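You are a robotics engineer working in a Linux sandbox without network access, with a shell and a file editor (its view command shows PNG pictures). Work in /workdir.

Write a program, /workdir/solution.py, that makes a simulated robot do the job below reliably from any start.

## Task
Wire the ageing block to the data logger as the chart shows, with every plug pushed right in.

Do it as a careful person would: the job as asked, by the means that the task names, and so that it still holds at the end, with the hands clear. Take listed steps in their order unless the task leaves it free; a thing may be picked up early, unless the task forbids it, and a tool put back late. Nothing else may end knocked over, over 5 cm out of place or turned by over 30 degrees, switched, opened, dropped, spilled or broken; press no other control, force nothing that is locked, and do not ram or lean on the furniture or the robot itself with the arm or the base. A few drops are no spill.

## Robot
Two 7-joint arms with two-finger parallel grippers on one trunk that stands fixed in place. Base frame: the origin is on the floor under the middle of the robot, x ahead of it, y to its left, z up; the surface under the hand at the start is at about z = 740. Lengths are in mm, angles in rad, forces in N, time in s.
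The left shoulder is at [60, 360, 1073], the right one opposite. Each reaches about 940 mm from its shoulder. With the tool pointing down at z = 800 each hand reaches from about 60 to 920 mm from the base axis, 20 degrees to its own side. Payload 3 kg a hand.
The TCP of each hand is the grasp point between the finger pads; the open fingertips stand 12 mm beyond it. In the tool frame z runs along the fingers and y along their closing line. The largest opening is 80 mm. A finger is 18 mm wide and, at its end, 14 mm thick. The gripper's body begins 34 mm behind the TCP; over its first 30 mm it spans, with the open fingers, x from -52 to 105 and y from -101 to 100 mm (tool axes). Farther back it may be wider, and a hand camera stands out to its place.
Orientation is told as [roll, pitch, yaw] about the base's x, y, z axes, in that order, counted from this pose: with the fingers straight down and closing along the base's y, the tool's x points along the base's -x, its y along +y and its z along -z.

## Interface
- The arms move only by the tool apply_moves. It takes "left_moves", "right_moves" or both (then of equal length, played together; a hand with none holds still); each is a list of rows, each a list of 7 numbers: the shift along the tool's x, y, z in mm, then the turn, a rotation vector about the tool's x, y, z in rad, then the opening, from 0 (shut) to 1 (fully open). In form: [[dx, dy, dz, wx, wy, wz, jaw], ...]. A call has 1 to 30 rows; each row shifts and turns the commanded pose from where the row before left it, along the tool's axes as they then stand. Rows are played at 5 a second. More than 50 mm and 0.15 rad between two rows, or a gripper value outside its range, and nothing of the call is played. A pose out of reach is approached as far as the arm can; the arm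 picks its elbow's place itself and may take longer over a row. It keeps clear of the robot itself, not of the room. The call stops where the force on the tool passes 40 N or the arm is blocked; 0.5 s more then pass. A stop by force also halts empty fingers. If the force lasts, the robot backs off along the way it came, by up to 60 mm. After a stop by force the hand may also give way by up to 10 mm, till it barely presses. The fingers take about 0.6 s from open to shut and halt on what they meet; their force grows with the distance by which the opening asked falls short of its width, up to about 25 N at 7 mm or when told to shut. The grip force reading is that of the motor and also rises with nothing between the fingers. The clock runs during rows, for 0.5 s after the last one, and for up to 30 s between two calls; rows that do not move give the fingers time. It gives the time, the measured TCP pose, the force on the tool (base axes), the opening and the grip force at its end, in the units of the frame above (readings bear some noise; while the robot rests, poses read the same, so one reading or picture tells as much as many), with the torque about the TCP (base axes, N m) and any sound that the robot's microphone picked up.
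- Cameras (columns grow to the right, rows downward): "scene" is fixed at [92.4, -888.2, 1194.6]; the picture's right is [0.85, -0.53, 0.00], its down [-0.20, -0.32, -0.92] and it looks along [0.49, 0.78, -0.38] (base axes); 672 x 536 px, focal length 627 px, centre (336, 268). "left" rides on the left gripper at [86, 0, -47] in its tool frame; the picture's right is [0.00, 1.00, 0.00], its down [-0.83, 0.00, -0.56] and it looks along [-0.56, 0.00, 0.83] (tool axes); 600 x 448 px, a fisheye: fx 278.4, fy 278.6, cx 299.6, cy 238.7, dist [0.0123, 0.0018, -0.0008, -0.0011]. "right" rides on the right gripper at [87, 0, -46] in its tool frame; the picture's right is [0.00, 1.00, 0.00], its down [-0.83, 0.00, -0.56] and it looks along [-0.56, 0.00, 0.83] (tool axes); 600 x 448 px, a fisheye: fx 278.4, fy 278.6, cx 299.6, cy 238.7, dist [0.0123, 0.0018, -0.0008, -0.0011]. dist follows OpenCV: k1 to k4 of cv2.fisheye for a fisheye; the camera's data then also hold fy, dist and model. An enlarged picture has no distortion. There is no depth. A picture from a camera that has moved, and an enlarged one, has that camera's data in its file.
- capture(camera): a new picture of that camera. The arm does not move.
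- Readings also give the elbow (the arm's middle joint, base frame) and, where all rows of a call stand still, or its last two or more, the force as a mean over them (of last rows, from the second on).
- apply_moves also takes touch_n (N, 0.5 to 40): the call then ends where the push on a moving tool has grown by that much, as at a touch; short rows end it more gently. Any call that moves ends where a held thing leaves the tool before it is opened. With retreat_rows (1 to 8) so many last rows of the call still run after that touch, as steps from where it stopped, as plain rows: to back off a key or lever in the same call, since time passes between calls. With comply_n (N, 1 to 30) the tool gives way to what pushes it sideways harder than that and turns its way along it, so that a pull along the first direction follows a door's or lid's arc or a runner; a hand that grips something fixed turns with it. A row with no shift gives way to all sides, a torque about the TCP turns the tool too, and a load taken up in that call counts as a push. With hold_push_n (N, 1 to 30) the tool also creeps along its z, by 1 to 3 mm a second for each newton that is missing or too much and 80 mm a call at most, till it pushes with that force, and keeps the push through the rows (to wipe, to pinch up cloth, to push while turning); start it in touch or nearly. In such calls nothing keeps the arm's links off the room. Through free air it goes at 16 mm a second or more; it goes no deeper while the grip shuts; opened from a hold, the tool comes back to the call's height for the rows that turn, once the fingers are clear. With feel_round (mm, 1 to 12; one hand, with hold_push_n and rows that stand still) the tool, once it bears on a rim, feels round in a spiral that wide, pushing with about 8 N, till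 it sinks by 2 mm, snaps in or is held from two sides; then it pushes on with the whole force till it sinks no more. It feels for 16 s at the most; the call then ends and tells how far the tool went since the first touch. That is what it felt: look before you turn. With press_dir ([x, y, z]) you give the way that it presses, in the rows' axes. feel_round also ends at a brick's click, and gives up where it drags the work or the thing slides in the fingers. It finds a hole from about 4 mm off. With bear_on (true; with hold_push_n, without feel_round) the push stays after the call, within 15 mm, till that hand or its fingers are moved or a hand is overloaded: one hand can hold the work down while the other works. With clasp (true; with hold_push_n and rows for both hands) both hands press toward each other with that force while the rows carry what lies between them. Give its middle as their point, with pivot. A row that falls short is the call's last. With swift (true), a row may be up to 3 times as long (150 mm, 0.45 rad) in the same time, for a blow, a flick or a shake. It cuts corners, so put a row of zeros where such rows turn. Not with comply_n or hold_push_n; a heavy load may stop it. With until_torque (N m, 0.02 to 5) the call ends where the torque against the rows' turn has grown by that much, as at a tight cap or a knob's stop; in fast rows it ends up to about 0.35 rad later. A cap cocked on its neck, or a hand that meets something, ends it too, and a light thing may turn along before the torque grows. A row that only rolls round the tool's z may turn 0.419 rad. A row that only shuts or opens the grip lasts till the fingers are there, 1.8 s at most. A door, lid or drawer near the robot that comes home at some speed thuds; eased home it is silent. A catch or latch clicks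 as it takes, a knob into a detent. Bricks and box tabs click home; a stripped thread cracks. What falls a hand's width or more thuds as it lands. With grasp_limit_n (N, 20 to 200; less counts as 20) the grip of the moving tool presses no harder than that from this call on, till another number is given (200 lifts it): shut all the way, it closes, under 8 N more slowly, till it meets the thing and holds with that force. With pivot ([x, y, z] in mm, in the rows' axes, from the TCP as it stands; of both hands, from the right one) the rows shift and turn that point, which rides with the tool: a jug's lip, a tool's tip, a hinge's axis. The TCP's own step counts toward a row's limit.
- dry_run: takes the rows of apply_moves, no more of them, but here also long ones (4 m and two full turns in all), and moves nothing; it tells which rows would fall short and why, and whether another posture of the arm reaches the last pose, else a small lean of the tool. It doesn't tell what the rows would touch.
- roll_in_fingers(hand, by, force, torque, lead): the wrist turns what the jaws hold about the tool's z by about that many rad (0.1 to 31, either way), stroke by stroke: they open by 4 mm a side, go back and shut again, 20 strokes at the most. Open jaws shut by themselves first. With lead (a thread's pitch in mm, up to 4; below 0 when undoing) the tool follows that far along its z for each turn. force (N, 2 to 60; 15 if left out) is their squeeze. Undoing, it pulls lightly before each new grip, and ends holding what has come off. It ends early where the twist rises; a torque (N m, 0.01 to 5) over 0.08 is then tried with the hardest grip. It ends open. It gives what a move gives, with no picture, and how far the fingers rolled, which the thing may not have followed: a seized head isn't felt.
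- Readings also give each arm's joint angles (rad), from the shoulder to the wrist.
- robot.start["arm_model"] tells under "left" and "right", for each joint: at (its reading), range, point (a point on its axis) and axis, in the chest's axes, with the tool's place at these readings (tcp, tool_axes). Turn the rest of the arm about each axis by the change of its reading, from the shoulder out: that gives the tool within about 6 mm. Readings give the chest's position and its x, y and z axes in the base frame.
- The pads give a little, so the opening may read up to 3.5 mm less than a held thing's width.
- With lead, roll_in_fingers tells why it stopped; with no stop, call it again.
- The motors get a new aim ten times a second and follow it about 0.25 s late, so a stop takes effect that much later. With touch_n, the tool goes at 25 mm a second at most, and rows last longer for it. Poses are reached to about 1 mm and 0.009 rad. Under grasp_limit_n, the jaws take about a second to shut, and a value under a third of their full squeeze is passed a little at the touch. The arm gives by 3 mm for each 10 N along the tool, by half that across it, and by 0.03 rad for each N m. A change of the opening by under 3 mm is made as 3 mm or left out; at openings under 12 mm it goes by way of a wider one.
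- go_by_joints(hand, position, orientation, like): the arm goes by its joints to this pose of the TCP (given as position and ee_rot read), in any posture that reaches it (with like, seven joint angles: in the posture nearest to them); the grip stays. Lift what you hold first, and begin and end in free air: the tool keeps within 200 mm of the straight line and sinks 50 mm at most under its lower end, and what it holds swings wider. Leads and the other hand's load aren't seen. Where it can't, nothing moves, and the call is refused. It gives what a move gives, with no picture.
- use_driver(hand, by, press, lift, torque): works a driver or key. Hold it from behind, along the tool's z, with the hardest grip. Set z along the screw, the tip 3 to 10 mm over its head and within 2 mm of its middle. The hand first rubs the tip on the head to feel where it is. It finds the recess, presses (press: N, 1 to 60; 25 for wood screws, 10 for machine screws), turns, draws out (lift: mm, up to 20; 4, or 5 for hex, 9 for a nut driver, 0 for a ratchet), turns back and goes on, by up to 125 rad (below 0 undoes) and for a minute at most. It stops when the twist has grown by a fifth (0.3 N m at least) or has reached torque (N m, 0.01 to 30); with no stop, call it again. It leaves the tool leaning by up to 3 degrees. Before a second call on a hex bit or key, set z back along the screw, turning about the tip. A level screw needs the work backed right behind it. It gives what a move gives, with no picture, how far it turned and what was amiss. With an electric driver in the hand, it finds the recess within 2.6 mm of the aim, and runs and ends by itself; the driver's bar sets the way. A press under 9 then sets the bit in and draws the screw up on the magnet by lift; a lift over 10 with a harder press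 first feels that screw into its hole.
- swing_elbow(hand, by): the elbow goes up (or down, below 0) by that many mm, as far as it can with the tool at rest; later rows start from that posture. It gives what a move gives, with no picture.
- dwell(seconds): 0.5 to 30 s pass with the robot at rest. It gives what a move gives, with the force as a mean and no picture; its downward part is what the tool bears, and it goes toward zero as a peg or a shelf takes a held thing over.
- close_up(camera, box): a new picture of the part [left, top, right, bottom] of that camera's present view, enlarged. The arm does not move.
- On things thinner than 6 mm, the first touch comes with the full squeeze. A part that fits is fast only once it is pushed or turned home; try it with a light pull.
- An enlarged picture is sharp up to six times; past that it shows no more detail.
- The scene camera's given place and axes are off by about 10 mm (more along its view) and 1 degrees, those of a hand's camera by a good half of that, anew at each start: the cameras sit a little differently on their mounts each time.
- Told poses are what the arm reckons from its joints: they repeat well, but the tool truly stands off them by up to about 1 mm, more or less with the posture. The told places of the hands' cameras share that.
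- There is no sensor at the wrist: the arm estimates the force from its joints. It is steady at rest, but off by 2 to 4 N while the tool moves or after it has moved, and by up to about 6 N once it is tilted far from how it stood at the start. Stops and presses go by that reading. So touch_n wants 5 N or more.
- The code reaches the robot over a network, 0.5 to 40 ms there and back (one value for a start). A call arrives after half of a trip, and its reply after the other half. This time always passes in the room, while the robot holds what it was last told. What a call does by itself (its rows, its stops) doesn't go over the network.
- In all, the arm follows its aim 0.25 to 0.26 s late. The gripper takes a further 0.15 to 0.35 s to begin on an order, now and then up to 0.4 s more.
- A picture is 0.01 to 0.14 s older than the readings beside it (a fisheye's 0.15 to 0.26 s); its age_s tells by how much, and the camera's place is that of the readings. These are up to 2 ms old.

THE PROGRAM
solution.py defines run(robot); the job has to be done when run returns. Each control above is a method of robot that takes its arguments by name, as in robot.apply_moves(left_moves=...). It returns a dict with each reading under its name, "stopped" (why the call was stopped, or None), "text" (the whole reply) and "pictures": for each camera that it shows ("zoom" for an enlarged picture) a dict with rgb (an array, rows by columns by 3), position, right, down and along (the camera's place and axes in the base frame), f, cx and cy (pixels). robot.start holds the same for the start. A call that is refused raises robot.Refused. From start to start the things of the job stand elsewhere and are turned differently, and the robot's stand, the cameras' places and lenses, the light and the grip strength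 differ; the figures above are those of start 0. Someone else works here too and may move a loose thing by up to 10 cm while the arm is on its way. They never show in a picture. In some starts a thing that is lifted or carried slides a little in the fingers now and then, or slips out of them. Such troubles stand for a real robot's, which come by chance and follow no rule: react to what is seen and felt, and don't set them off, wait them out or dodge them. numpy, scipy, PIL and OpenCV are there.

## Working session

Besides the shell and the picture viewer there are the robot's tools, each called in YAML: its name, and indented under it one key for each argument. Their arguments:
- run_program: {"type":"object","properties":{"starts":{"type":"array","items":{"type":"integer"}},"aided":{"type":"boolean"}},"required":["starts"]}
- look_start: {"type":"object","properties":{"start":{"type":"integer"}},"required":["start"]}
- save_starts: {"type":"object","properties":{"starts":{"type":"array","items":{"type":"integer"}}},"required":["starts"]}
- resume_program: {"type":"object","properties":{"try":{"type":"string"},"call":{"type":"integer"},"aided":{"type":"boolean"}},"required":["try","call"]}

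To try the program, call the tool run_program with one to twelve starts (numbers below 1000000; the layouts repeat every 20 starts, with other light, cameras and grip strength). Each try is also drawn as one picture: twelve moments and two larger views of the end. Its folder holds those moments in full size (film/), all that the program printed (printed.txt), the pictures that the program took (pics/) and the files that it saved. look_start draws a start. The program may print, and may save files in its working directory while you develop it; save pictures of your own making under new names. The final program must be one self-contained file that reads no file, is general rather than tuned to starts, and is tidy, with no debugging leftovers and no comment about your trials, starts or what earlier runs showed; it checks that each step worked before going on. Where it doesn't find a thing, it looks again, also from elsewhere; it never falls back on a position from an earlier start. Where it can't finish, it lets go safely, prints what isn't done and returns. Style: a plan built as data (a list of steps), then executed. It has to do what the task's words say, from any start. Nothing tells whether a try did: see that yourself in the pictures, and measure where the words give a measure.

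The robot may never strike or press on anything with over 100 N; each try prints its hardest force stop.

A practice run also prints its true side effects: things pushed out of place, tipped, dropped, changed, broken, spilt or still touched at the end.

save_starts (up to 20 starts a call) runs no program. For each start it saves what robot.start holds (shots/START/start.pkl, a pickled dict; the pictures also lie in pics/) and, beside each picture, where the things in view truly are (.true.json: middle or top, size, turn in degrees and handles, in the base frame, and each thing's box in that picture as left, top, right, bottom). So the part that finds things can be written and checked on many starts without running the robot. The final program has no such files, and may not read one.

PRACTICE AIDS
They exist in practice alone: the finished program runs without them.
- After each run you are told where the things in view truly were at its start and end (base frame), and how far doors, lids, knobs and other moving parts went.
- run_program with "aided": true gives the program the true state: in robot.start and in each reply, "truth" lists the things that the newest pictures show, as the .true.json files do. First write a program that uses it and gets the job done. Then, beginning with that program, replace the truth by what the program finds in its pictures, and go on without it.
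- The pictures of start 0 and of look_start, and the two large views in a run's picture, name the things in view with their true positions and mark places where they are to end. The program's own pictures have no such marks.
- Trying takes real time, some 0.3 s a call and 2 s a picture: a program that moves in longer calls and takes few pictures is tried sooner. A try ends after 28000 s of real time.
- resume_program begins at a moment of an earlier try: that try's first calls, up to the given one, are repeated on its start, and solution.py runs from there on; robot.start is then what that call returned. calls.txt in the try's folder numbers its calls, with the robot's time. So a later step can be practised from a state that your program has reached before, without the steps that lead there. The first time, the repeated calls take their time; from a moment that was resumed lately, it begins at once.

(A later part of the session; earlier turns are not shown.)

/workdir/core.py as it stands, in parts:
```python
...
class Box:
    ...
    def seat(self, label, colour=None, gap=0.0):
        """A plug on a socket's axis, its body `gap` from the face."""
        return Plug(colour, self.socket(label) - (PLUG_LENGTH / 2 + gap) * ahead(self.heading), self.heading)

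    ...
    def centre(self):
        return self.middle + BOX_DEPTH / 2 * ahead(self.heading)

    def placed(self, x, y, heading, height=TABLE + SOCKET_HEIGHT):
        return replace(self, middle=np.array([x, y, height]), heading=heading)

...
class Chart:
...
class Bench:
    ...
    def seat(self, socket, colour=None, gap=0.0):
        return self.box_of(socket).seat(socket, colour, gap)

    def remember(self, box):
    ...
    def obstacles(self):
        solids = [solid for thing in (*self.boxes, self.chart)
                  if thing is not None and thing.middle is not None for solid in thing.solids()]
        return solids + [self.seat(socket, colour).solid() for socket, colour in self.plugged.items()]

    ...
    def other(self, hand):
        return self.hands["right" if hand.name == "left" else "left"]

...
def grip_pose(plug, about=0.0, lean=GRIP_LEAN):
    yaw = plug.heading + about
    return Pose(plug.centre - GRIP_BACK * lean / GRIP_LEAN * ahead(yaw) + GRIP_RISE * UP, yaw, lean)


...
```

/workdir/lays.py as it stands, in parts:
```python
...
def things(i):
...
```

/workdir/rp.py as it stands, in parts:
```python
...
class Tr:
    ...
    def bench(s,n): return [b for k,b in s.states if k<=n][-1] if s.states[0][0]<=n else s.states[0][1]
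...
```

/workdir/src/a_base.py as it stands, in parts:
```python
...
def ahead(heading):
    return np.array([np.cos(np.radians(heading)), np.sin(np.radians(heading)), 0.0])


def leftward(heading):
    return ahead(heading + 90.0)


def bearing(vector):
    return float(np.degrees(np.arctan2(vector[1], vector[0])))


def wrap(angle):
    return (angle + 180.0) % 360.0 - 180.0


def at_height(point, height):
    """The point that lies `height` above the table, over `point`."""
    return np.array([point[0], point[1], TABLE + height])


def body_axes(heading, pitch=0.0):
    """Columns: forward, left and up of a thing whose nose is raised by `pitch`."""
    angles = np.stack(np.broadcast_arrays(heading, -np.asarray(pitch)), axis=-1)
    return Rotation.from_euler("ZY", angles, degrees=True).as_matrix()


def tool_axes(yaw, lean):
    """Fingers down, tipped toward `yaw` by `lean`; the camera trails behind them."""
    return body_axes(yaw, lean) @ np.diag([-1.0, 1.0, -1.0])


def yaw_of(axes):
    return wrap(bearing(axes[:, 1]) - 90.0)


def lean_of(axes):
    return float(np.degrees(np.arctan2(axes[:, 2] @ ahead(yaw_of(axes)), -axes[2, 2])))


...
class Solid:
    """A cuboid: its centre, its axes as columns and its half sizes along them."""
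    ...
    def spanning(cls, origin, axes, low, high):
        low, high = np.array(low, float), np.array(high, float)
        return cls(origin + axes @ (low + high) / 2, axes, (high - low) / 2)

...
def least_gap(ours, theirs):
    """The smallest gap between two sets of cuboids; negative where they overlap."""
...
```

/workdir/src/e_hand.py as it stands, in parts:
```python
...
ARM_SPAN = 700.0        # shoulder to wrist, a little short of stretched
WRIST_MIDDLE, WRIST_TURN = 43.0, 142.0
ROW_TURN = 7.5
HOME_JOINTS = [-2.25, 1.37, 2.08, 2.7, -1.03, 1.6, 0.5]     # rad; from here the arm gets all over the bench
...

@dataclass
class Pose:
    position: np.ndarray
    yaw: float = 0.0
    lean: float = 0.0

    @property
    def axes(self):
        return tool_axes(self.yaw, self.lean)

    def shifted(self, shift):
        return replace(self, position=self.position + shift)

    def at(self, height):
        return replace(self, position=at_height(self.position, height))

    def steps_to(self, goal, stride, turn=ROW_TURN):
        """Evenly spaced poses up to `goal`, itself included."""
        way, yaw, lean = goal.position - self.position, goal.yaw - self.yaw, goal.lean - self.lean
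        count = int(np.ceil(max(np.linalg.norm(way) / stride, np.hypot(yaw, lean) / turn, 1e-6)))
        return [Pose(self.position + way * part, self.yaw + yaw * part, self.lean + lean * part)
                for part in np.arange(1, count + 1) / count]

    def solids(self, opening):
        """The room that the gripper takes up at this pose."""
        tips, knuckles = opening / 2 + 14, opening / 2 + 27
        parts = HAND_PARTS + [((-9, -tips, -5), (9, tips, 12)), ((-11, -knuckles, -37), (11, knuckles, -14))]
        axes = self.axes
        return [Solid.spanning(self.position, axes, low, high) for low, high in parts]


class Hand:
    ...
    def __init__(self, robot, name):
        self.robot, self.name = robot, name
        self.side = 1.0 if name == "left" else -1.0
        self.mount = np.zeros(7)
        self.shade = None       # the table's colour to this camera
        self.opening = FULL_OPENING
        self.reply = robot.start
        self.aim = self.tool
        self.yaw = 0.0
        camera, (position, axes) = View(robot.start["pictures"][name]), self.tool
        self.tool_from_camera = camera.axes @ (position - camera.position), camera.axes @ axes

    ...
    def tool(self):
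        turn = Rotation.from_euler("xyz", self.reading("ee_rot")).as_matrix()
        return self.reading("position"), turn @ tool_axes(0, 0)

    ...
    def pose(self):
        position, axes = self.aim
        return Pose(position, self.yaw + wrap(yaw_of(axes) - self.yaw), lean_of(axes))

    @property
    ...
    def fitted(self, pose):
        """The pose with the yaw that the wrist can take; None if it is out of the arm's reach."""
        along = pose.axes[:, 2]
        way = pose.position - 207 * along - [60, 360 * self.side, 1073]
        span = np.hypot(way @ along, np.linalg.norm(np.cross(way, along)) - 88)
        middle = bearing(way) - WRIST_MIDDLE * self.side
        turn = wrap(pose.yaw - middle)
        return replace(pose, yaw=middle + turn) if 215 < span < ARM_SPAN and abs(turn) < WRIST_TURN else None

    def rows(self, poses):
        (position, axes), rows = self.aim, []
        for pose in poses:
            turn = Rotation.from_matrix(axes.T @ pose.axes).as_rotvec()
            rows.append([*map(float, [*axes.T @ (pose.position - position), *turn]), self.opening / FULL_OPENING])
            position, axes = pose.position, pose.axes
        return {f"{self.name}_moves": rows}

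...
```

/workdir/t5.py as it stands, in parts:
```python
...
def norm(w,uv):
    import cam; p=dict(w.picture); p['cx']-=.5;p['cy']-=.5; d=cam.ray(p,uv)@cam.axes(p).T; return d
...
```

View /workdir/v/m.png

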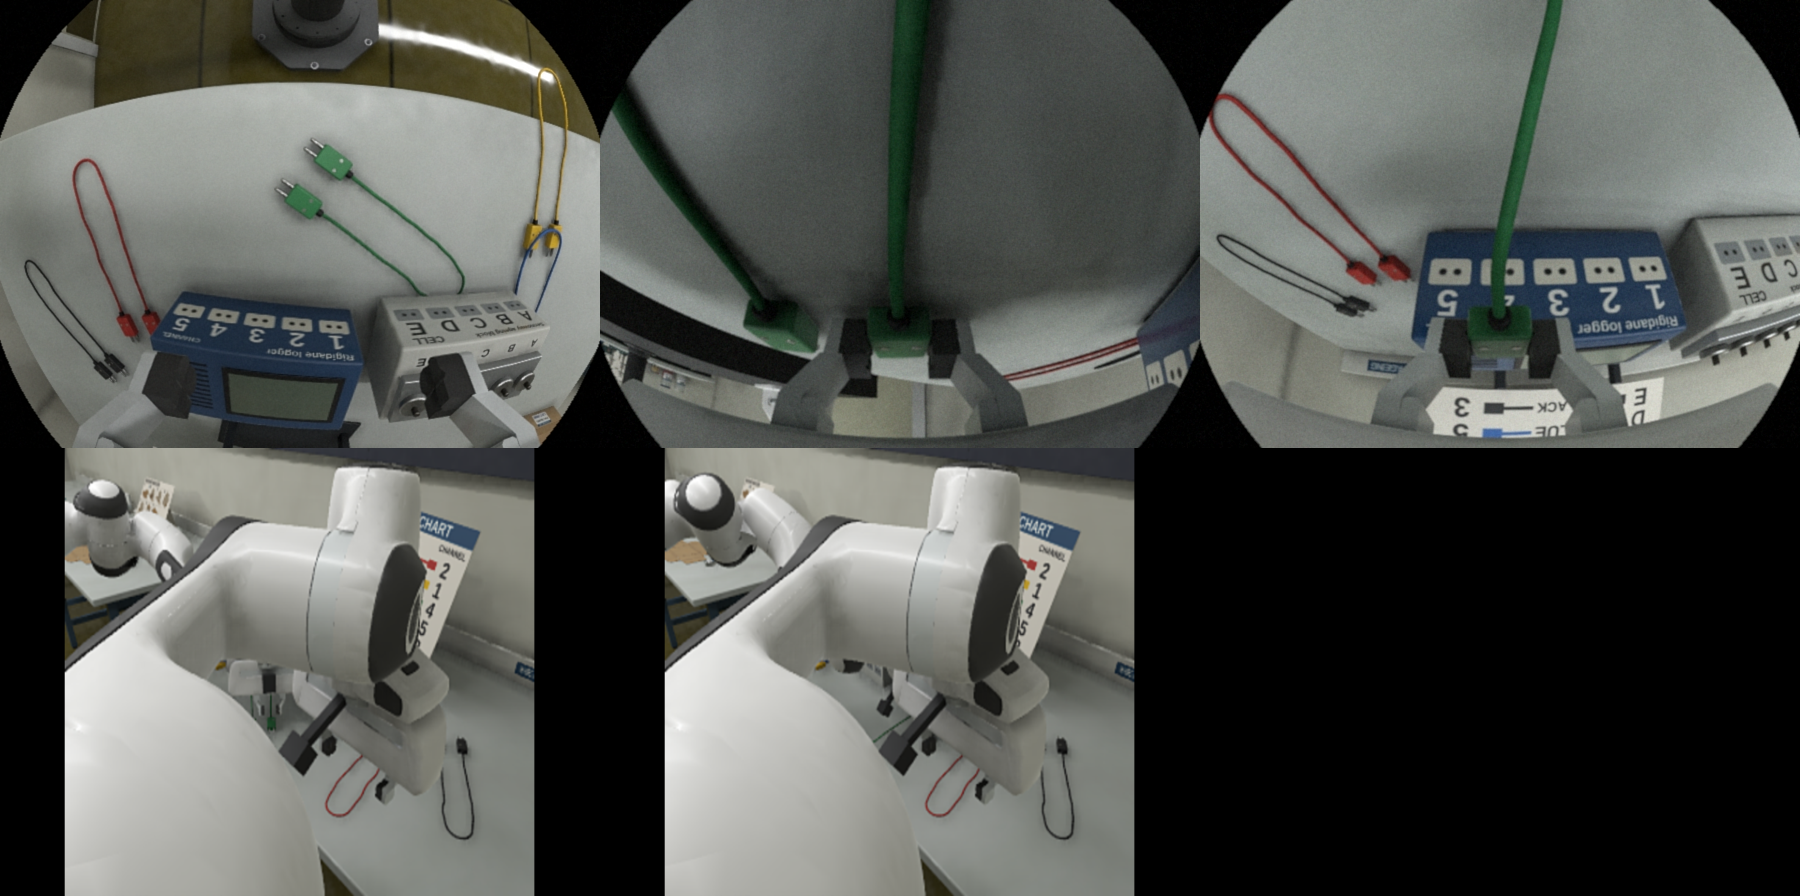

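```bash
cd /workdir; rm -rf src_old3; cp -r src src_old3; cat lay.py | head -30; python - <<'E'
import re
def sub(f,a,b,n=1):
    s=open(f).read(); assert s.count(a)>=1,(f,a); open(f,'w').write(s.replace(a,b) if n==0 else s.replace(a,b,n))
f='src/a_base.py'
s=open(f).read()
i=s.index('def tool_axes'); j=s.index('@dataclass\nclass Solid')
s=s[:i]+'''def tool_axes(yaw=0.0, lean=0.0, roll=0.0):
    """Fingers down, tipped toward `yaw` by `lean` and to its left by `roll`; the camera trails behind them."""
    return Rotation.from_euler("ZXY", [yaw, roll, -lean], degrees=True).as_matrix() @ np.diag([-1.0, 1.0, -1.0])


'''+s[j:]
open(f,'w').write(s)
f='src/e_hand.py'
sub(f,'''    lean: float = 0.0

    @property
    def axes(self):
        return tool_axes(self.yaw, self.lean)
''','''    lean: float = 0.0
    roll: float = 0.0

    @property
    def angles(self):
        return np.array([self.yaw, self.lean, self.roll])

    @property
    def axes(self):
        return tool_axes(*self.angles)
''')
sub(f,'''        way, yaw, lean = goal.position - self.position, goal.yaw - self.yaw, goal.lean - self.lean
        count = int(np.ceil(max(np.linalg.norm(way) / stride, np.hypot(yaw, lean) / turn, 1e-6)))
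        return [Pose(self.position + way * part, self.yaw + yaw * part, self.lean + lean * part)
                for part in np.arange(1, count + 1) / count]
''','''        way, turns = goal.position - self.position, goal.angles - self.angles
        count = int(np.ceil(max(np.linalg.norm(way) / stride, np.abs(turns).sum() / turn, 1e-6)))
        return [Pose(self.position + way * part, *self.angles + turns * part) for part in np.arange(1, count + 1) / count]
''')
sub(f,'ROW_TURN = 7.5','ROW_TURN = 8.0')
sub(f,'turn @ tool_axes(0, 0)','turn @ tool_axes()')
sub(f,'''        return Pose(position, self.yaw + wrap(yaw_of(axes) - self.yaw), lean_of(axes))
''','''        yaw, roll, dip = Rotation.from_matrix(axes @ tool_axes()).as_euler("ZXY", degrees=True)
        return Pose(position, self.yaw + wrap(yaw - self.yaw), -dip, roll)
''')
sub(f,'''        way = pose.position - 207 * along - [60, 360 * self.side, 1073]
''','''        way = pose.position - WRIST_BACK * along - self.shoulder
''')
sub(f,'''    def rows(self, poses):''','''    def solids(self, pose, opening):
        """The room that the gripper and the forearm take up at a pose."""
        wrist = pose.position - WRIST_BACK * pose.axes[:, 2]
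        return pose.solids(opening) + [Solid.spanning(wrist, body_axes(bearing(self.shoulder - wrist), 10),
                                                      (0, -75, -60), (350, 75, 70))]

    def rows(self, poses):''')
sub(f,'''        self.mount = np.zeros(7)
''','''        self.shoulder = np.array([60.0, 360.0 * self.side, 1073.0])
        self.mount = np.zeros(7)
''')
sub(f,'WRIST_MIDDLE, WRIST_TURN','WRIST_BACK = 207.0      # from the TCP\nWRIST_MIDDLE, WRIST_TURN')
E
cat > t20.py <<'E'
from lays import *
from rp import *
T=Tr('031_start0'); b=T.bench(41)
for h in b.hands.values(): h.shoulder=np.array([60,360*h.side,1073.])
def holds(b,hand,socket,gap=20):
    lg=b.logger; ins=b.other(hand); seat=ins.fitted(grip_pose(b.seat(socket)))
    if seat is None: return 'X'
    taken=ins.solids(seat,22)+ins.solids(seat.shifted([-40,0,40]),22)
    off=(b.seat(socket).centre-lg.centre)@leftward(lg.heading)
    C=sorted(product((-25,0,25),range(-60,61,20),range(0,360,30),(-30,-15,0,15,30)),key=lambda c:abs(c[1]-off)+abs(c[3])+abs(c[0])/5)
    others=[s for t in (b.block,b.chart) for s in t.solids()]
    for fw,left,yaw,lean in C:
        if abs(fw)+47*abs(np.sin(np.radians(yaw)))>48 or abs(left)+47*abs(np.cos(np.radians(yaw)))>93: continue
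        p=hand.fitted(Pose(at_height(lg.centre+fw*ahead(lg.heading)+left*leftward(lg.heading),112),lg.heading+yaw,lean))
        if p and hand.fitted(p.at(165)) and least_gap(p.solids(80)[:4],b.obstacles())>5 and least_gap(hand.solids(p,80),taken)>gap: return f'{left-off:.0f}/{fw}/{p.yaw:.0f}/{lean}'
    return '-'
for i in range(20):
    tt={t['name']:t for t in things(i)}
    for bx in b.boxes:
        t=tt[bx.name]; h=wrap(t['yaw']+90); c=np.array(t['centre'])-60*ahead(h); b.logger_start=None; b.remember(bx.placed(*c[:2],h))
    b.chart=Chart(at_height((b.block.centre+b.logger.centre)/2+[220,0,0],251),0)
    print(i,b.logger.centre[:2].round(),'L ins:',*[f'{holds(b,b.hands["right"],s):15}' for s in '12345'],'| R ins:',*[f'{holds(b,b.hands["left"],s):15}' for s in '12345'])
E
time python t20.py
```

```text
import json,numpy as np,glob
def unit(d): a=np.radians(d); return np.array([np.cos(a),np.sin(a)])
def boxes(i):
    T=json.load(open(f'data/{i}/truth.json'))
    for f in glob.glob(f'shots/{i}/pics/*.true.json')+glob.glob(f'shots/{i}/*.true.json'):
        j=json.load(open(f)); j=j['things'] if isinstance(j,dict) and 'things' in j else j
        T=T+[t for t in j if isinstance(t,dict)]
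    B={}
    for t in T:
        if t['name'] in('ageing block','data logger','wiring chart') and t['name'] not in B: B[t['name']]=t
    return B
def wristd(h,p,b,lean=24):
    z=np.array([*(unit(b)*np.sin(np.radians(lean))),-np.cos(np.radians(lean))])
    d=np.array(p)-207*z-np.array([60,360*h,1073]); a=d@z; pp=np.sqrt(d@d-a*a)
    return np.hypot(a,pp-88)
if __name__=='__main__':
  for i in range(20):
    B=boxes(i); bb=[B['ageing block'],B['data logger']]
    out=[];R=[]
    for n,(t,o) in enumerate((bb,bb[::-1])):
        b=t['yaw']+90; ob=o['yaw']+90
        u,v=np.meshgrid(np.linspace(-105,105,211),np.linspace(-60,60,13))
        P=np.array(o['centre'][:2])+u.ravel()[:,None]*unit(ob-90)+v.ravel()[:,None]*unit(ob)
        for k in range(5):
            s=np.array(t['centre'][:2])-60*unit(b)+40*(k-2)*unit(b-90)
            m=abs((P-s)@unit(b-90))<106
            if (n,k) in((0,3),(0,4),(1,0),(1,1)): out.append(round(-((P[m]-s)@unit(b)).min()) if m.any() else None)
            if (n,k) in((0,0),(0,4)): R.append(round(wristd(-1,[*(s-20*unit(b)),792],b)))
            if (n,k) in((1,0),(1,4)): R.append(round(wristd(1,[*(s-20*unit(b)),792],b)))
    c=B.get('wiring chart')
0 [ 701. -190.] L ins: -40/0/139/30    -40/0/139/30    -               -               -               | R ins: -               -               -               -               -              
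1 [ 746. -190.] L ins: -80/0/-63/-30   -80/0/117/30    -               X               X               | R ins: -               -               -               -               -              
2 [ 729. -152.] L ins: -60/0/146/30    -60/0/146/30    -               -               -               | R ins: -               -               -               -               140/0/-94/15   
3 [ 700. -142.] L ins: -40/0/136/30    -20/0/136/30    -40/0/136/30    -               -               | R ins: -               -               -               -               140/0/-104/15  
4 [ 688. -139.] L ins: -40/0/145/30    -60/0/145/30    -               -               -               | R ins: -               -               -               80/0/55/-30     120/0/-185/0   
5 [670. -93.] L ins: -40/0/145/30    -40/0/145/30    -40/0/145/30    -               -               | R ins: -               -               -               60/0/-155/15    100/25/-185/0  
6 [783. -95.] L ins: -100/0/124/15   -100/0/124/15   -               -               X               | R ins: -               -               -               -               -              
7 [733. -93.] L ins: -80/0/144/15    -60/0/144/30    -               -               -               | R ins: -               -               -               -               140/0/-126/0   
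8 [ 787. -101.] L ins: -100/0/122/15   -100/0/122/15   -               -               X               | R ins: -               -               -               -               -              
9 [ 736. -138.] L ins: -80/0/-59/-30   -80/0/121/30    -               -               X               | R ins: -               -               -               -               140/0/-89/15   
10 [ 624. -185.] L ins: -60/0/148/30    -80/0/118/30    -               -               -               | R ins: -               -               40/0/-152/15    80/25/-182/0    100/0/-182/0   
11 [ 827. -142.] L ins: -140/0/118/0    -               X               X               X               | R ins: -               -               -               -               -              
12 [ 664. -193.] L ins: -60/0/147/30    -80/0/117/30    -               -               -               | R ins: -               -               -               100/0/-123/0    140/0/-123/0   
13 [ 757. -246.] L ins: -80/0/-64/-30   X               X               X               X               | R ins: -               -               -               -               -              
14 [ 641. -197.] L ins: -60/0/144/30    -60/0/144/30    -               -               -               | R ins: -               -               -               80/0/54/-30     120/0/-186/0   
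15 [ 730. -197.] L ins: -80/0/151/30    -80/0/121/30    -               X               X               | R ins: -               -               -               -               -              
16 [582. -94.] L ins: -40/0/147/30    -40/0/147/30    -40/0/147/30    -               -               | R ins: -               -               20/0/-153/30    20/0/-153/30    40/0/-153/15   
17 [752. -28.] L ins: -100/25/172/0   -60/0/142/15    -               -               -               | R ins: -               -               -               -               140/0/-128/0   
18 [ 615. -146.] L ins: -40/0/148/30    -60/0/148/30    -               -               -               | R ins: -               -               20/0/-152/30    40/0/-152/15    60/0/-152/15   
19 [ 645. -190.] L ins: -80/0/150/30    -80/0/120/30    -               -               -               | R ins: -               -               -               100/0/-120/0    80/0/60/-30    
real	0m27.501s
user	0m27.463s
sys	0m0.172s
```

```bash
cd /workdir; for r in 031_start0 031_start5; do echo $r; grep -n "^== ('\|feel_for_hole\|push_home\|> held\|^!!" runs/$r/log.txt | awk '/^[0-9]*:== /{p=($0 ~ /[1-5].\)$/)} p' | sed 's/, /,/g; s/insert\///; s/it sank and bears again,or is held from two sides/SANK/; s/^[0-9]*://' | cut -c1-130; done
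```

```text
031_start0
== ('connect','green','4')
  > held [1.1 0.1 1.7] 0
  > held [0.7 0.  0.9] 0
#69 feel_for_hole l 2 [609.1,-215.1,792.7] [1,-18,-11] F [-3.0,-2.8,-0.3] w 21.3  
!! connect green 4: the green plug did not find socket 4
  > held [ 0.2 -0.8  0.5] 0
  > held [-0.5 -0.8  0.5] 0
#95 feel_for_hole r 2 [608.2,-212.8,796.8] [0,-17,-11] F [0.7,-1.1,-0.8] w 21.3 stopped in row 2 (right hand): SANK; the commanded
#96 push_home r 3 [608.2,-212.8,796.8] [0,-17,-11] F [-10.9,0.8,1.9] w 21.3  
#97 push_home r 3 [609.5,-213.0,796.3] [0,-16,-11] F [-15.5,-1.0,2.1] w 21.3  
#98 push_home r 3 [613.6,-214.1,796.0] [0,-16,-11] F [-18.6,-0.4,0.9] w 21.3  ['heard: snap']
== ('connect','red','2')
  > held [-0.6 -0.6  0. ] 0
  > held [ 0.3 -0.8 -0. ] 0
#234 feel_for_hole r 2 [581.8,-150.8,796.2] [0,-18,3] F [0.2,0.2,0.2] w 21.3 stopped in row 2 (right hand): SANK; the commanded po
#235 push_home r 3 [581.8,-150.7,796.3] [0,-18,3] F [-10.1,-2.6,1.6] w 21.3  
#236 push_home r 3 [585.5,-148.4,795.9] [0,-18,3] F [-9.2,1.5,-1.8] w 21.3  
#237 push_home r 3 [588.2,-148.3,796.0] [0,-18,3] F [-10.8,3.1,-1.9] w 21.3  
#238 push_home r 3 [591.0,-148.4,795.7] [0,-18,3] F [-10.7,3.9,-1.4] w 21.3  
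#239 push_home r 3 [593.9,-150.3,795.7] [0,-18,3] F [-8.2,4.5,-4.2] w 21.3  
#240 push_home r 2 [595.4,-149.6,795.9] [0,-18,3] F [-9.1,4.1,-4.8] w 21.3  
#241 push_home r 2 [597.4,-150.0,795.7] [0,-18,3] F [-11.9,3.8,-4.3] w 21.3  
  > held [-0.6 -1.4 -0.1] 0
!! connect red 2: the hand no longer gets to socket 2
  > held [-1.6 -0.7  0.7] 0
  > held [-1.2 -1.2  0.9] 2
#277 feel_for_hole r 2 [586.0,-156.3,795.5] [0,-17,6] F [1.1,-0.9,-0.9] w 21.3 stopped in row 2 (right hand): SANK; the commanded 
#278 push_home r 3 [586.1,-156.3,795.7] [0,-17,6] F [-9.4,-3.1,1.3] w 21.3  
#279 push_home r 3 [590.8,-155.5,795.5] [0,-17,6] F [-6.5,-1.0,0.2] w 21.3  ['heard: snap']
== ('connect','blue','5')
  > held [-7.7  0.9  0.6] 0
  > held [-1.7 -1.7  0.8] 0
  > held [-1.7 -0.6  0.8] 2
#378 feel_for_hole r 2 [595.6,-275.7,794.2] [0,-18,5] F [-0.1,-0.4,0.3] w 21.3 stopped in row 2 (right hand): SANK; the commanded 
#379 push_home r 3 [595.9,-275.6,794.3] [0,-18,5] F [-10.0,-1.5,2.2] w 21.3  
#380 push_home r 3 [600.9,-275.0,794.2] [0,-18,5] F [-7.2,-1.4,2.2] w 21.3  ['heard: snap']
== ('connect','black','3')
  > held [-0.6 -0.1  0.6] 1
  > held [-0.  -0.6  0.6] 6
#413 feel_for_hole r 2 [586.1,-196.1,793.6] [0,-17,5] F [-0.2,0.9,0.0] w 21.3 stopped in row 2 (right hand): SANK; the commanded p
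#414 push_home r 3 [586.2,-196.1,793.7] [0,-16,5] F [-10.3,-2.0,2.0] w 21.3  
#415 push_home r 3 [587.9,-195.5,793.5] [0,-16,5] F [-17.7,-3.3,4.0] w 21.3  
#416 push_home r 3 [592.7,-194.9,793.3] [0,-17,5] F [-15.7,-4.3,5.1] w 21.3  
#417 push_home r 3 [593.9,-194.6,793.2] [0,-16,5] F [-22.7,-3.1,9.8] w 21.3  
  > held [-0.9 -0.3  1.1] 7
#422 feel_for_hole r 2 [596.9,-194.6,794.2] [0,-14,5] F [1.7,1.2,-0.8] w 21.3 stopped in row 2 (right hand): SANK; the commanded p
#423 push_home r 3 [597.1,-194.6,794.3] [0,-14,5] F [-8.9,-0.4,2.2] w 21.3  
#424 push_home r 3 [601.9,-193.8,794.6] [0,-14,5] F [-10.2,-0.9,1.2] w 21.3  ['heard: snap']
== ('connect','yellow','1')
  > held [-1.4  0.8  0.8] 0
  > held [-1.6 -0.1  0.3] 0
#501 feel_for_hole l 2 [585.3,-115.3,795.1] [0,-18,3] F [0.2,-0.7,0.8] w 21.3 stopped in row 2 (left hand): SANK; the commanded po
#502 push_home l 3 [585.4,-115.4,795.2] [0,-18,3] F [-7.9,2.4,2.1] w 21.3  
#503 push_home l 3 [588.2,-115.3,794.7] [0,-18,3] F [-12.7,5.0,3.2] w 21.3  
#504 push_home l 3 [593.1,-114.0,794.5] [0,-18,3] F [-10.5,5.3,1.4] w 21.3  
#505 push_home l 2 [595.4,-113.7,794.3] [0,-19,3] F [-10.0,7.7,0.4] w 21.3  
#506 push_home l 2 [595.9,-113.7,794.5] [0,-19,3] F [-12.5,7.9,-0.3] w 21.3  
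#507 push_home l 3 [596.4,-113.9,794.5] [0,-19,3] F [-19.2,11.8,0.8] w 21.3  
#508 push_home l 3 [597.8,-114.9,794.8] [0,-19,4] F [-25.6,11.5,1.7] w 21.3  
  > held [-1.3 -0.   0.4] 0
!! connect yellow 1: the hand no longer gets to socket 1
  > held [-1.9  0.1  0.3] 1
  > held [-1.6  0.1  0.3] 0
#546 feel_for_hole l 2 [582.1,-117.9,795.3] [0,-18,5] F [0.0,-1.3,1.7] w 21.3 stopped in row 2 (left hand): SANK; the commanded po
#547 push_home l 3 [582.3,-118.1,795.4] [0,-18,5] F [-8.1,1.4,3.1] w 21.3  
#548 push_home l 3 [585.0,-117.7,795.1] [0,-18,5] F [-11.8,1.7,2.6] w 21.3  
#549 push_home l 3 [589.7,-116.9,794.7] [0,-18,5] F [-8.3,2.3,0.8] w 21.3  ['heard: snap']
031_start5
== ('connect','green','4')
  > held [ 0.1 -0.6 -0.5] 0
  > held [ 0.9 -0.  -1.1] 1
#51 feel_for_hole l 2 [576.1,-125.5,796.6] [0,-18,-4] F [-3.3,0.2,-1.9] w 20.9 stopped in row 2 (left hand): SANK; the commanded p
#52 push_home l 3 [576.2,-125.6,796.7] [0,-18,-4] F [-12.9,5.0,0.3] w 20.9  
#53 push_home l 3 [578.2,-126.6,796.8] [0,-18,-5] F [-19.6,7.4,1.7] w 20.9  
#54 push_home l 3 [582.8,-127.4,796.1] [0,-18,-5] F [-15.4,1.0,2.0] w 20.9  ['heard: snap']
== ('connect','blue','5')
  > held [0.4 0.6 0.5] 0
  > held [-0.   0.6  0.1] 0
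#134 feel_for_hole l 2 [575.8,-166.8,796.2] [0,-18,-5] F [-3.4,-1.8,-0.7] w 20.9 stopped in row 2 (left hand): SANK; the commanded
#135 push_home l 3 [575.8,-166.9,796.3] [0,-17,-5] F [-12.7,3.8,1.2] w 20.9  
#136 push_home l 3 [577.7,-168.0,796.0] [0,-17,-5] F [-15.6,3.5,1.2] w 20.9  
#137 push_home l 3 [581.0,-169.1,795.6] [0,-18,-5] F [-17.1,0.7,0.0] w 20.9  
#138 push_home l 3 [582.5,-169.9,795.4] [0,-17,-5] F [-18.8,-3.0,-2.6] w 20.9  
  > held [0.3 0.2 0.1] 1
#143 feel_for_hole l 2 [573.6,-165.9,796.9] [0,-15,-5] F [-2.8,1.3,-1.4] w 20.9 stopped in row 2 (left hand): SANK; the commanded 
#144 push_home l 3 [573.6,-165.9,797.0] [0,-15,-5] F [-11.8,6.6,1.4] w 20.9  
#145 push_home l 3 [575.2,-167.2,796.9] [0,-15,-5] F [-17.4,6.7,1.6] w 20.9  
#146 push_home l 3 [579.2,-168.8,796.0] [0,-15,-5] F [-16.8,-1.5,-0.6] w 21.2  
#147 push_home l 3 [580.8,-169.5,795.9] [0,-15,-5] F [-17.5,-5.7,-2.1] w 21.2  
  > held [0.3 0.2 0.6] 11
#152 feel_for_hole l 2 [567.3,-165.0,788.2] [1,-21,-6] F [-12.8,0.7,2.0] w 21.2  
!! connect blue 5: the blue plug did not find socket 5
  > held [-1.8 -1.6  0.5] 0
  > held [-2.  -0.8 -1. ] 1
#197 feel_for_hole r 2 [577.0,-165.4,796.2] [0,-18,-5] F [0.4,0.0,-0.6] w 20.9 stopped in row 2 (right hand): SANK; the commanded 
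#198 push_home r 3 [577.1,-165.3,796.4] [0,-18,-5] F [-10.4,-1.9,1.8] w 20.9  
#199 push_home r 3 [582.1,-165.9,796.2] [0,-18,-5] F [-8.2,-1.4,2.6] w 20.9  ['heard: snap']
== ('connect','red','2')
  > held [-2.6 -0.5  0.7] 0
!! connect red 2: the right arm stopped: stopped in row 25 (right hand): the held thing left the tool; the commanded pose is now t
  > held [-6.6 -0.3  0.5] 0
  > held [-0.3 -0.1  1.1] -2
  > held [ 0.  -0.7  1.4] -2
#253 feel_for_hole r 2 [583.4,-45.8,795.4] [0,-18,-4] F [-0.3,-0.9,1.1] w 21.2 stopped in row 2 (right hand): SANK; the commanded 
#254 push_home r 3 [583.4,-45.8,795.4] [0,-18,-4] F [-9.4,-2.5,1.6] w 21.2  
#255 push_home r 3 [584.5,-45.6,795.6] [0,-18,-4] F [-17.6,-2.1,2.1] w 21.2  
#256 push_home r 3 [589.4,-43.0,795.1] [0,-17,-4] F [-15.4,4.4,-1.2] w 21.2  
#257 push_home r 3 [593.8,-44.8,794.8] [0,-18,-4] F [-11.0,7.1,-3.0] w 21.2  
#258 push_home r 2 [595.7,-46.2,794.9] [0,-18,-4] F [-9.4,9.2,-4.6] w 21.2  
#259 push_home r 2 [597.5,-46.2,794.7] [0,-18,-4] F [-9.8,7.6,-4.1] w 21.2  
#260 push_home r 2 [599.5,-46.7,794.9] [0,-18,-4] F [-10.5,7.1,-4.7] w 21.2  
  > held [-0.8 -0.4  0.9] -1
#265 feel_for_hole r 2 [593.3,-49.6,795.8] [0,-15,-5] F [-1.0,-1.1,-1.4] w 21.2 stopped in row 2 (right hand): SANK; the commanded
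#266 push_home r 3 [593.4,-49.6,795.9] [0,-15,-5] F [-11.3,-3.2,0.4] w 21.2  
#267 push_home r 3 [596.5,-48.3,795.7] [0,-14,-5] F [-14.1,1.4,-0.8] w 21.2  
#268 push_home r 3 [599.8,-47.9,795.6] [0,-14,-5] F [-11.5,4.9,-3.0] w 21.2  
#269 push_home r 3 [602.2,-48.9,795.6] [0,-14,-5] F [-13.0,6.4,-3.5] w 21.2  
#270 push_home r 3 [605.5,-49.6,795.3] [0,-15,-5] F [-12.5,6.9,-3.7] w 21.2  
#271 push_home r 2 [607.4,-50.7,795.2] [0,-15,-5] F [-13.1,7.3,-3.6] w 21.2  
#272 push_home r 2 [609.3,-51.3,795.2] [0,-15,-5] F [-11.8,5.9,-5.3] w 21.2  
  > held [0.1 0.1 1.5] 3
#277 feel_for_hole r 2 [602.5,-53.6,792.1] [0,-20,-6] F [-0.6,0.2,0.2] w 21.2 stopped in row 2 (right hand): SANK; the commanded p
#278 push_home r 3 [602.6,-53.6,792.2] [0,-20,-6] F [-10.4,-2.2,1.9] w 21.2  
#279 push_home r 3 [605.0,-52.4,792.3] [0,-19,-6] F [-14.8,1.1,1.6] w 21.2  
#280 push_home r 3 [608.1,-51.8,792.4] [0,-20,-6] F [-15.1,5.0,-0.1] w 21.2  
#281 push_home r 3 [611.1,-52.4,792.6] [0,-20,-6] F [-13.9,7.8,2.2] w 21.2  
#282 push_home r 3 [613.7,-52.8,792.4] [0,-20,-6] F [-14.2,8.8,0.7] w 21.2  
#283 push_home r 3 [615.3,-53.3,792.6] [0,-20,-6] F [-15.6,8.8,0.9] w 21.2  
#284 push_home r 3 [617.8,-54.9,792.6] [0,-20,-6] F [-16.6,8.7,0.6] w 21.2  
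  > held [-0.7 -0.8  1.5] 3
#289 feel_for_hole r 2 [614.7,-57.8,793.1] [0,-18,-5] F [-2.1,0.7,0.4] w 21.2 stopped in row 2 (right hand): SANK; the commanded p
#290 push_home r 3 [614.8,-57.6,793.3] [0,-18,-6] F [-11.8,-1.3,1.8] w 21.2  
#291 push_home r 3 [618.2,-56.7,793.5] [0,-18,-5] F [-13.9,1.5,0.7] w 21.2  
#292 push_home r 3 [619.4,-56.4,793.4] [0,-18,-5] F [-16.0,2.8,1.2] w 21.2  
#293 push_home r 3 [622.3,-56.7,793.4] [0,-18,-5] F [-17.6,5.0,0.0] w 21.2  
#294 push_home r 3 [624.7,-57.0,793.4] [0,-18,-5] F [-17.4,7.5,2.1] w 21.2  
  > held [-0.6 -0.9  1.6] 3
#299 feel_for_hole r 2 [619.2,-57.0,793.7] [0,-18,-9] F [-2.1,0.3,0.2] w 21.2 stopped in row 2 (right hand): SANK; the commanded p
#300 push_home r 3 [619.2,-56.9,793.8] [0,-18,-9] F [-10.8,-1.6,1.3] w 21.2  
#301 push_home r 3 [624.7,-57.2,793.7] [0,-18,-9] F [-9.7,-0.2,-0.6] w 21.2  ['heard: snap']
== ('connect','yellow','1')
  > held [-0.2  0.5  1.5] 0
  > held [-0.8  0.2  1.3] 0
#386 feel_for_hole l 2 [595.7,-14.9,795.0] [0,-18,-8] F [-1.3,-0.8,-0.8] w 21.2 stopped in row 2 (left hand): SANK; the commanded 
#387 push_home l 3 [595.7,-15.0,795.1] [0,-18,-7] F [-11.1,3.1,1.1] w 21.2  
#388 push_home l 3 [600.0,-14.8,794.5] [0,-18,-7] F [-13.0,5.9,1.0] w 21.2  
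#389 push_home l 3 [603.5,-14.5,794.0] [0,-18,-7] F [-14.2,7.3,-0.2] w 21.2  
#390 push_home l 2 [606.0,-14.9,793.6] [0,-18,-8] F [-12.8,8.0,-3.1] w 21.2  
#391 push_home l 2 [608.0,-14.8,793.6] [0,-18,-8] F [-11.8,8.2,-3.6] w 21.2  
#392 push_home l 2 [609.6,-15.5,793.9] [0,-18,-8] F [-9.9,8.4,-4.5] w 21.2  
#393 push_home l 2 [611.7,-16.5,793.7] [0,-18,-8] F [-11.8,10.0,-4.3] w 21.2  
  > held [-1.1  0.7  1.4] 0
!! connect yellow 1: the hand no longer gets to socket 1
  > held [ 0.4  0.3 -0.5] 0
  > held [-0.5 -0.3 -0.3] 0
#430 feel_for_hole l 2 [587.6,-20.0,796.2] [0,-18,-5] F [-2.8,1.3,-1.0] w 20.9 stopped in row 2 (left hand): SANK; the commanded p
#431 push_home l 3 [587.6,-20.1,796.3] [0,-18,-5] F [-12.1,4.9,0.9] w 20.9  
#432 push_home l 3 [593.1,-19.1,795.8] [0,-18,-5] F [-13.4,6.2,1.0] w 20.9  
#433 push_home l 2 [594.6,-19.3,795.6] [0,-18,-5] F [-13.8,8.3,1.6] w 20.9  
#434 push_home l 3 [597.1,-19.0,795.5] [0,-18,-5] F [-12.4,8.5,-1.2] w 20.9  
#435 push_home l 2 [599.7,-19.2,795.2] [0,-18,-6] F [-12.8,10.5,0.4] w 20.9  
#436 push_home l 2 [601.8,-20.0,794.8] [0,-18,-6] F [-12.7,12.1,-0.6] w 20.9  
#437 push_home l 2 [604.3,-20.9,794.9] [0,-18,-6] F [-11.5,12.5,-3.3] w 20.9  
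  > held [-0.1 -0.3  0.2] 2
#442 feel_for_hole l 2 [597.8,-21.0,796.8] [0,-15,-7] F [-4.0,1.2,-0.6] w 20.9 stopped in row 2 (left hand): SANK; the commanded p
#443 push_home l 3 [599.2,-21.1,797.1] [0,-15,-7] F [-10.0,3.9,1.1] w 20.9  
#444 push_home l 3 [601.2,-20.8,796.7] [0,-15,-7] F [-13.9,8.0,0.8] w 20.9  
#445 push_home l 3 [604.5,-20.7,796.3] [0,-15,-7] F [-14.9,7.3,0.5] w 20.9  
#446 push_home l 3 [607.5,-20.4,795.9] [0,-15,-7] F [-13.2,9.1,-1.9] w 21.2  
#447 push_home l 2 [610.3,-21.1,795.5] [0,-15,-7] F [-11.4,10.5,-0.6] w 21.2  
#448 push_home l 2 [611.1,-21.4,795.6] [0,-15,-7] F [-13.2,12.0,-1.7] w 21.2  
#449 push_home l 3 [612.7,-22.2,795.4] [0,-15,-6] F [-17.8,14.1,-0.6] w 21.2  
  > held [-1.   0.2  1.1] 3
!! connect yellow 1: the hand no longer gets to socket 1
  > held [-0.1  0.   0.7] 0
  > held [-0.1  0.3 -0.2] 5
#487 feel_for_hole l 2 [584.6,-25.2,792.2] [0,-17,-4] F [-3.1,1.8,-0.5] w 20.9 stopped in row 2 (left hand): SANK; the commanded p
#488 push_home l 3 [584.7,-25.3,792.4] [0,-17,-4] F [-12.2,6.1,1.0] w 20.9  
#489 push_home l 3 [588.0,-24.9,792.2] [0,-17,-3] F [-15.8,7.0,0.6] w 20.9  
#490 push_home l 3 [592.9,-24.1,791.1] [0,-17,-4] F [-11.3,6.6,1.1] w 21.2  
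#491 push_home l 2 [594.9,-23.9,791.2] [0,-17,-4] F [-10.1,6.5,-1.6] w 21.2  
#492 push_home l 2 [597.0,-24.4,791.0] [0,-17,-3] F [-9.9,8.3,-2.4] w 21.2  
#493 push_home l 2 [598.9,-25.1,791.0] [0,-17,-3] F [-10.4,9.4,-4.3] w 21.2  
#494 push_home l 2 [601.2,-25.4,791.2] [0,-17,-4] F [-10.3,10.8,-4.6] w 21.2  
  > held [-0.4 -0.2  0.5] 10
!! connect yellow 1: the hand no longer gets to socket 1
  > held [ 0.4 -0.4 -0.5] 0
  > held [ 0.3  0.2 -3.3] 14
#531 feel_for_hole l 2 [589.9,-20.7,796.5] [1,-17,-8] F [-1.3,2.4,-3.5] w 20.9 stopped in row 2 (left hand): SANK; the commanded p
#532 push_home l 3 [590.0,-20.7,796.6] [0,-17,-8] F [-11.4,6.0,-1.3] w 20.9  
#533 push_home l 3 [593.7,-20.7,796.7] [0,-17,-8] F [-13.5,7.0,2.2] w 20.9  
#534 push_home l 3 [597.1,-20.9,796.1] [0,-17,-8] F [-16.2,9.4,3.4] w 20.9  
#535 push_home l 2 [599.1,-21.0,796.0] [0,-17,-8] F [-15.4,10.5,3.6] w 20.9  
#536 push_home l 2 [602.1,-21.4,795.7] [0,-17,-8] F [-14.9,10.2,1.3] w 20.9  
#537 push_home l 2 [604.8,-21.2,795.6] [0,-17,-8] F [-12.4,11.6,-0.7] w 20.9  
#538 push_home l 2 [606.8,-21.9,796.1] [0,-17,-8] F [-13.2,12.2,-0.8] w 20.9  
  > held [-0.5  0.  -3.9] 9
!! connect yellow 1: the hand no longer gets to socket 1
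!! FAILED ('connect','yellow','1')
!! plugged 245ABCD strayed 26 real 2207 cpu 44 01:16:35
```

```bash
cd /workdir
sed -i 's/range(0,360,30),(-30,-15,0,15,30))/range(0,360,15),(-48,-40,-30,-15,0,15,30))/; s/gap=20/gap=15/; s/range(-60,61,20)/range(-80,81,20)/; s/+ins.solids(seat.shifted(\[-40,0,40\]),22)//' t20.py; sed -i "s/print(i,b.logger.centre\[:2\].round(),'L ins:',.*/print(i,b.logger.centre[:2].round(),'L ins:',*[f'{holds(b,b.hands[\"right\"],s):15}' for s in '1234'],'| R ins:',*[f'{holds(b,b.hands[\"left\"],s):15}' for s in '2345'])/" t20.py; time python t20.py
```

```text
0 [ 701. -190.] L ins: -40/0/124/30    -20/0/124/30    -20/0/-56/-40   -               | R ins: -               -               -               160/0/-86/15   
1 [ 746. -190.] L ins: -40/0/132/30    -40/0/-48/-40   -40/0/-48/-40   X               | R ins: -               -               -               160/0/-78/30   
2 [ 729. -152.] L ins: -40/0/131/30    -20/0/-49/-40   -20/0/-49/-40   -               | R ins: -               -               -               140/0/-94/15   
3 [ 700. -142.] L ins: -40/0/121/15    0/0/-44/-40     -0/0/-44/-40    -               | R ins: -               -               120/0/61/0      120/25/-209/-15
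4 [ 688. -139.] L ins: -40/0/130/30    -20/0/-50/-40   -20/0/-50/-40   -               | R ins: -               60/0/55/-40     80/0/-125/15    120/0/-185/0   
5 [670. -93.] L ins: -40/0/130/30    -0/0/-35/-40    -20/0/130/30    -               | R ins: -               20/0/40/-30     60/0/-155/15    60/0/-140/15   
6 [783. -95.] L ins: -80/0/124/15    -80/0/124/15    -80/0/-71/-48   -               | R ins: -               -               -               160/0/-86/15   
7 [733. -93.] L ins: -40/0/129/30    -20/0/129/30    -20/0/129/30    -               | R ins: -               -               120/0/69/0      120/-25/-171/0 
8 [ 787. -101.] L ins: -80/0/122/15    -80/0/122/15    -80/0/-73/-48   -               | R ins: -               -               -               160/0/-73/15   
9 [ 736. -138.] L ins: -40/0/136/30    -60/0/136/30    -40/0/-44/-40   -               | R ins: -               -               120/0/-104/15   140/0/-89/15   
10 [ 624. -185.] L ins: -40/0/133/30    -20/0/-47/-40   -40/0/-47/-40   -               | R ins: -               20/0/43/-30     60/0/-137/15    80/0/-122/15   
11 [ 827. -142.] L ins: -140/0/88/0     -120/0/103/15   X               X               | R ins: -               -               -               -              
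12 [ 664. -193.] L ins: -40/0/132/30    -20/0/-48/-40   -40/0/-48/-40   -               | R ins: -               60/0/57/-40     100/0/-123/0    100/25/-198/-15
13 [ 757. -246.] L ins: -60/0/131/30    X               X               X               | R ins: -               -               -               -              
14 [ 641. -197.] L ins: -40/0/129/30    -20/0/-51/-40   -40/0/-51/-40   -               | R ins: -               -               80/0/-126/15    120/0/-186/0   
15 [ 730. -197.] L ins: -40/0/-44/-40   -40/0/-44/-40   -60/0/-59/-40   X               | R ins: -               -               -               160/0/-74/15   
16 [582. -94.] L ins: -40/0/132/30    0/0/-33/-40     -20/0/132/30    -               | R ins: -               0/0/-153/30     -0/0/-153/30    40/0/-168/15   
17 [752. -28.] L ins: -80/0/112/15    -40/0/127/15    -20/0/127/30    -               | R ins: -               -               120/0/67/0      120/0/67/0     
18 [ 615. -146.] L ins: -40/0/133/30    -20/0/-47/-40   -20/0/-47/-40   -               | R ins: -0/0/-152/30    20/0/43/-30     20/0/43/-30     40/0/-137/15   
19 [ 645. -190.] L ins: -40/0/135/30    -40/0/-45/-40   -60/0/-60/-40   -               | R ins: -               40/0/-135/15    80/0/-135/15    80/0/60/-30    
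real	0m43.590s
user	0m43.456s
sys	0m0.228s
```

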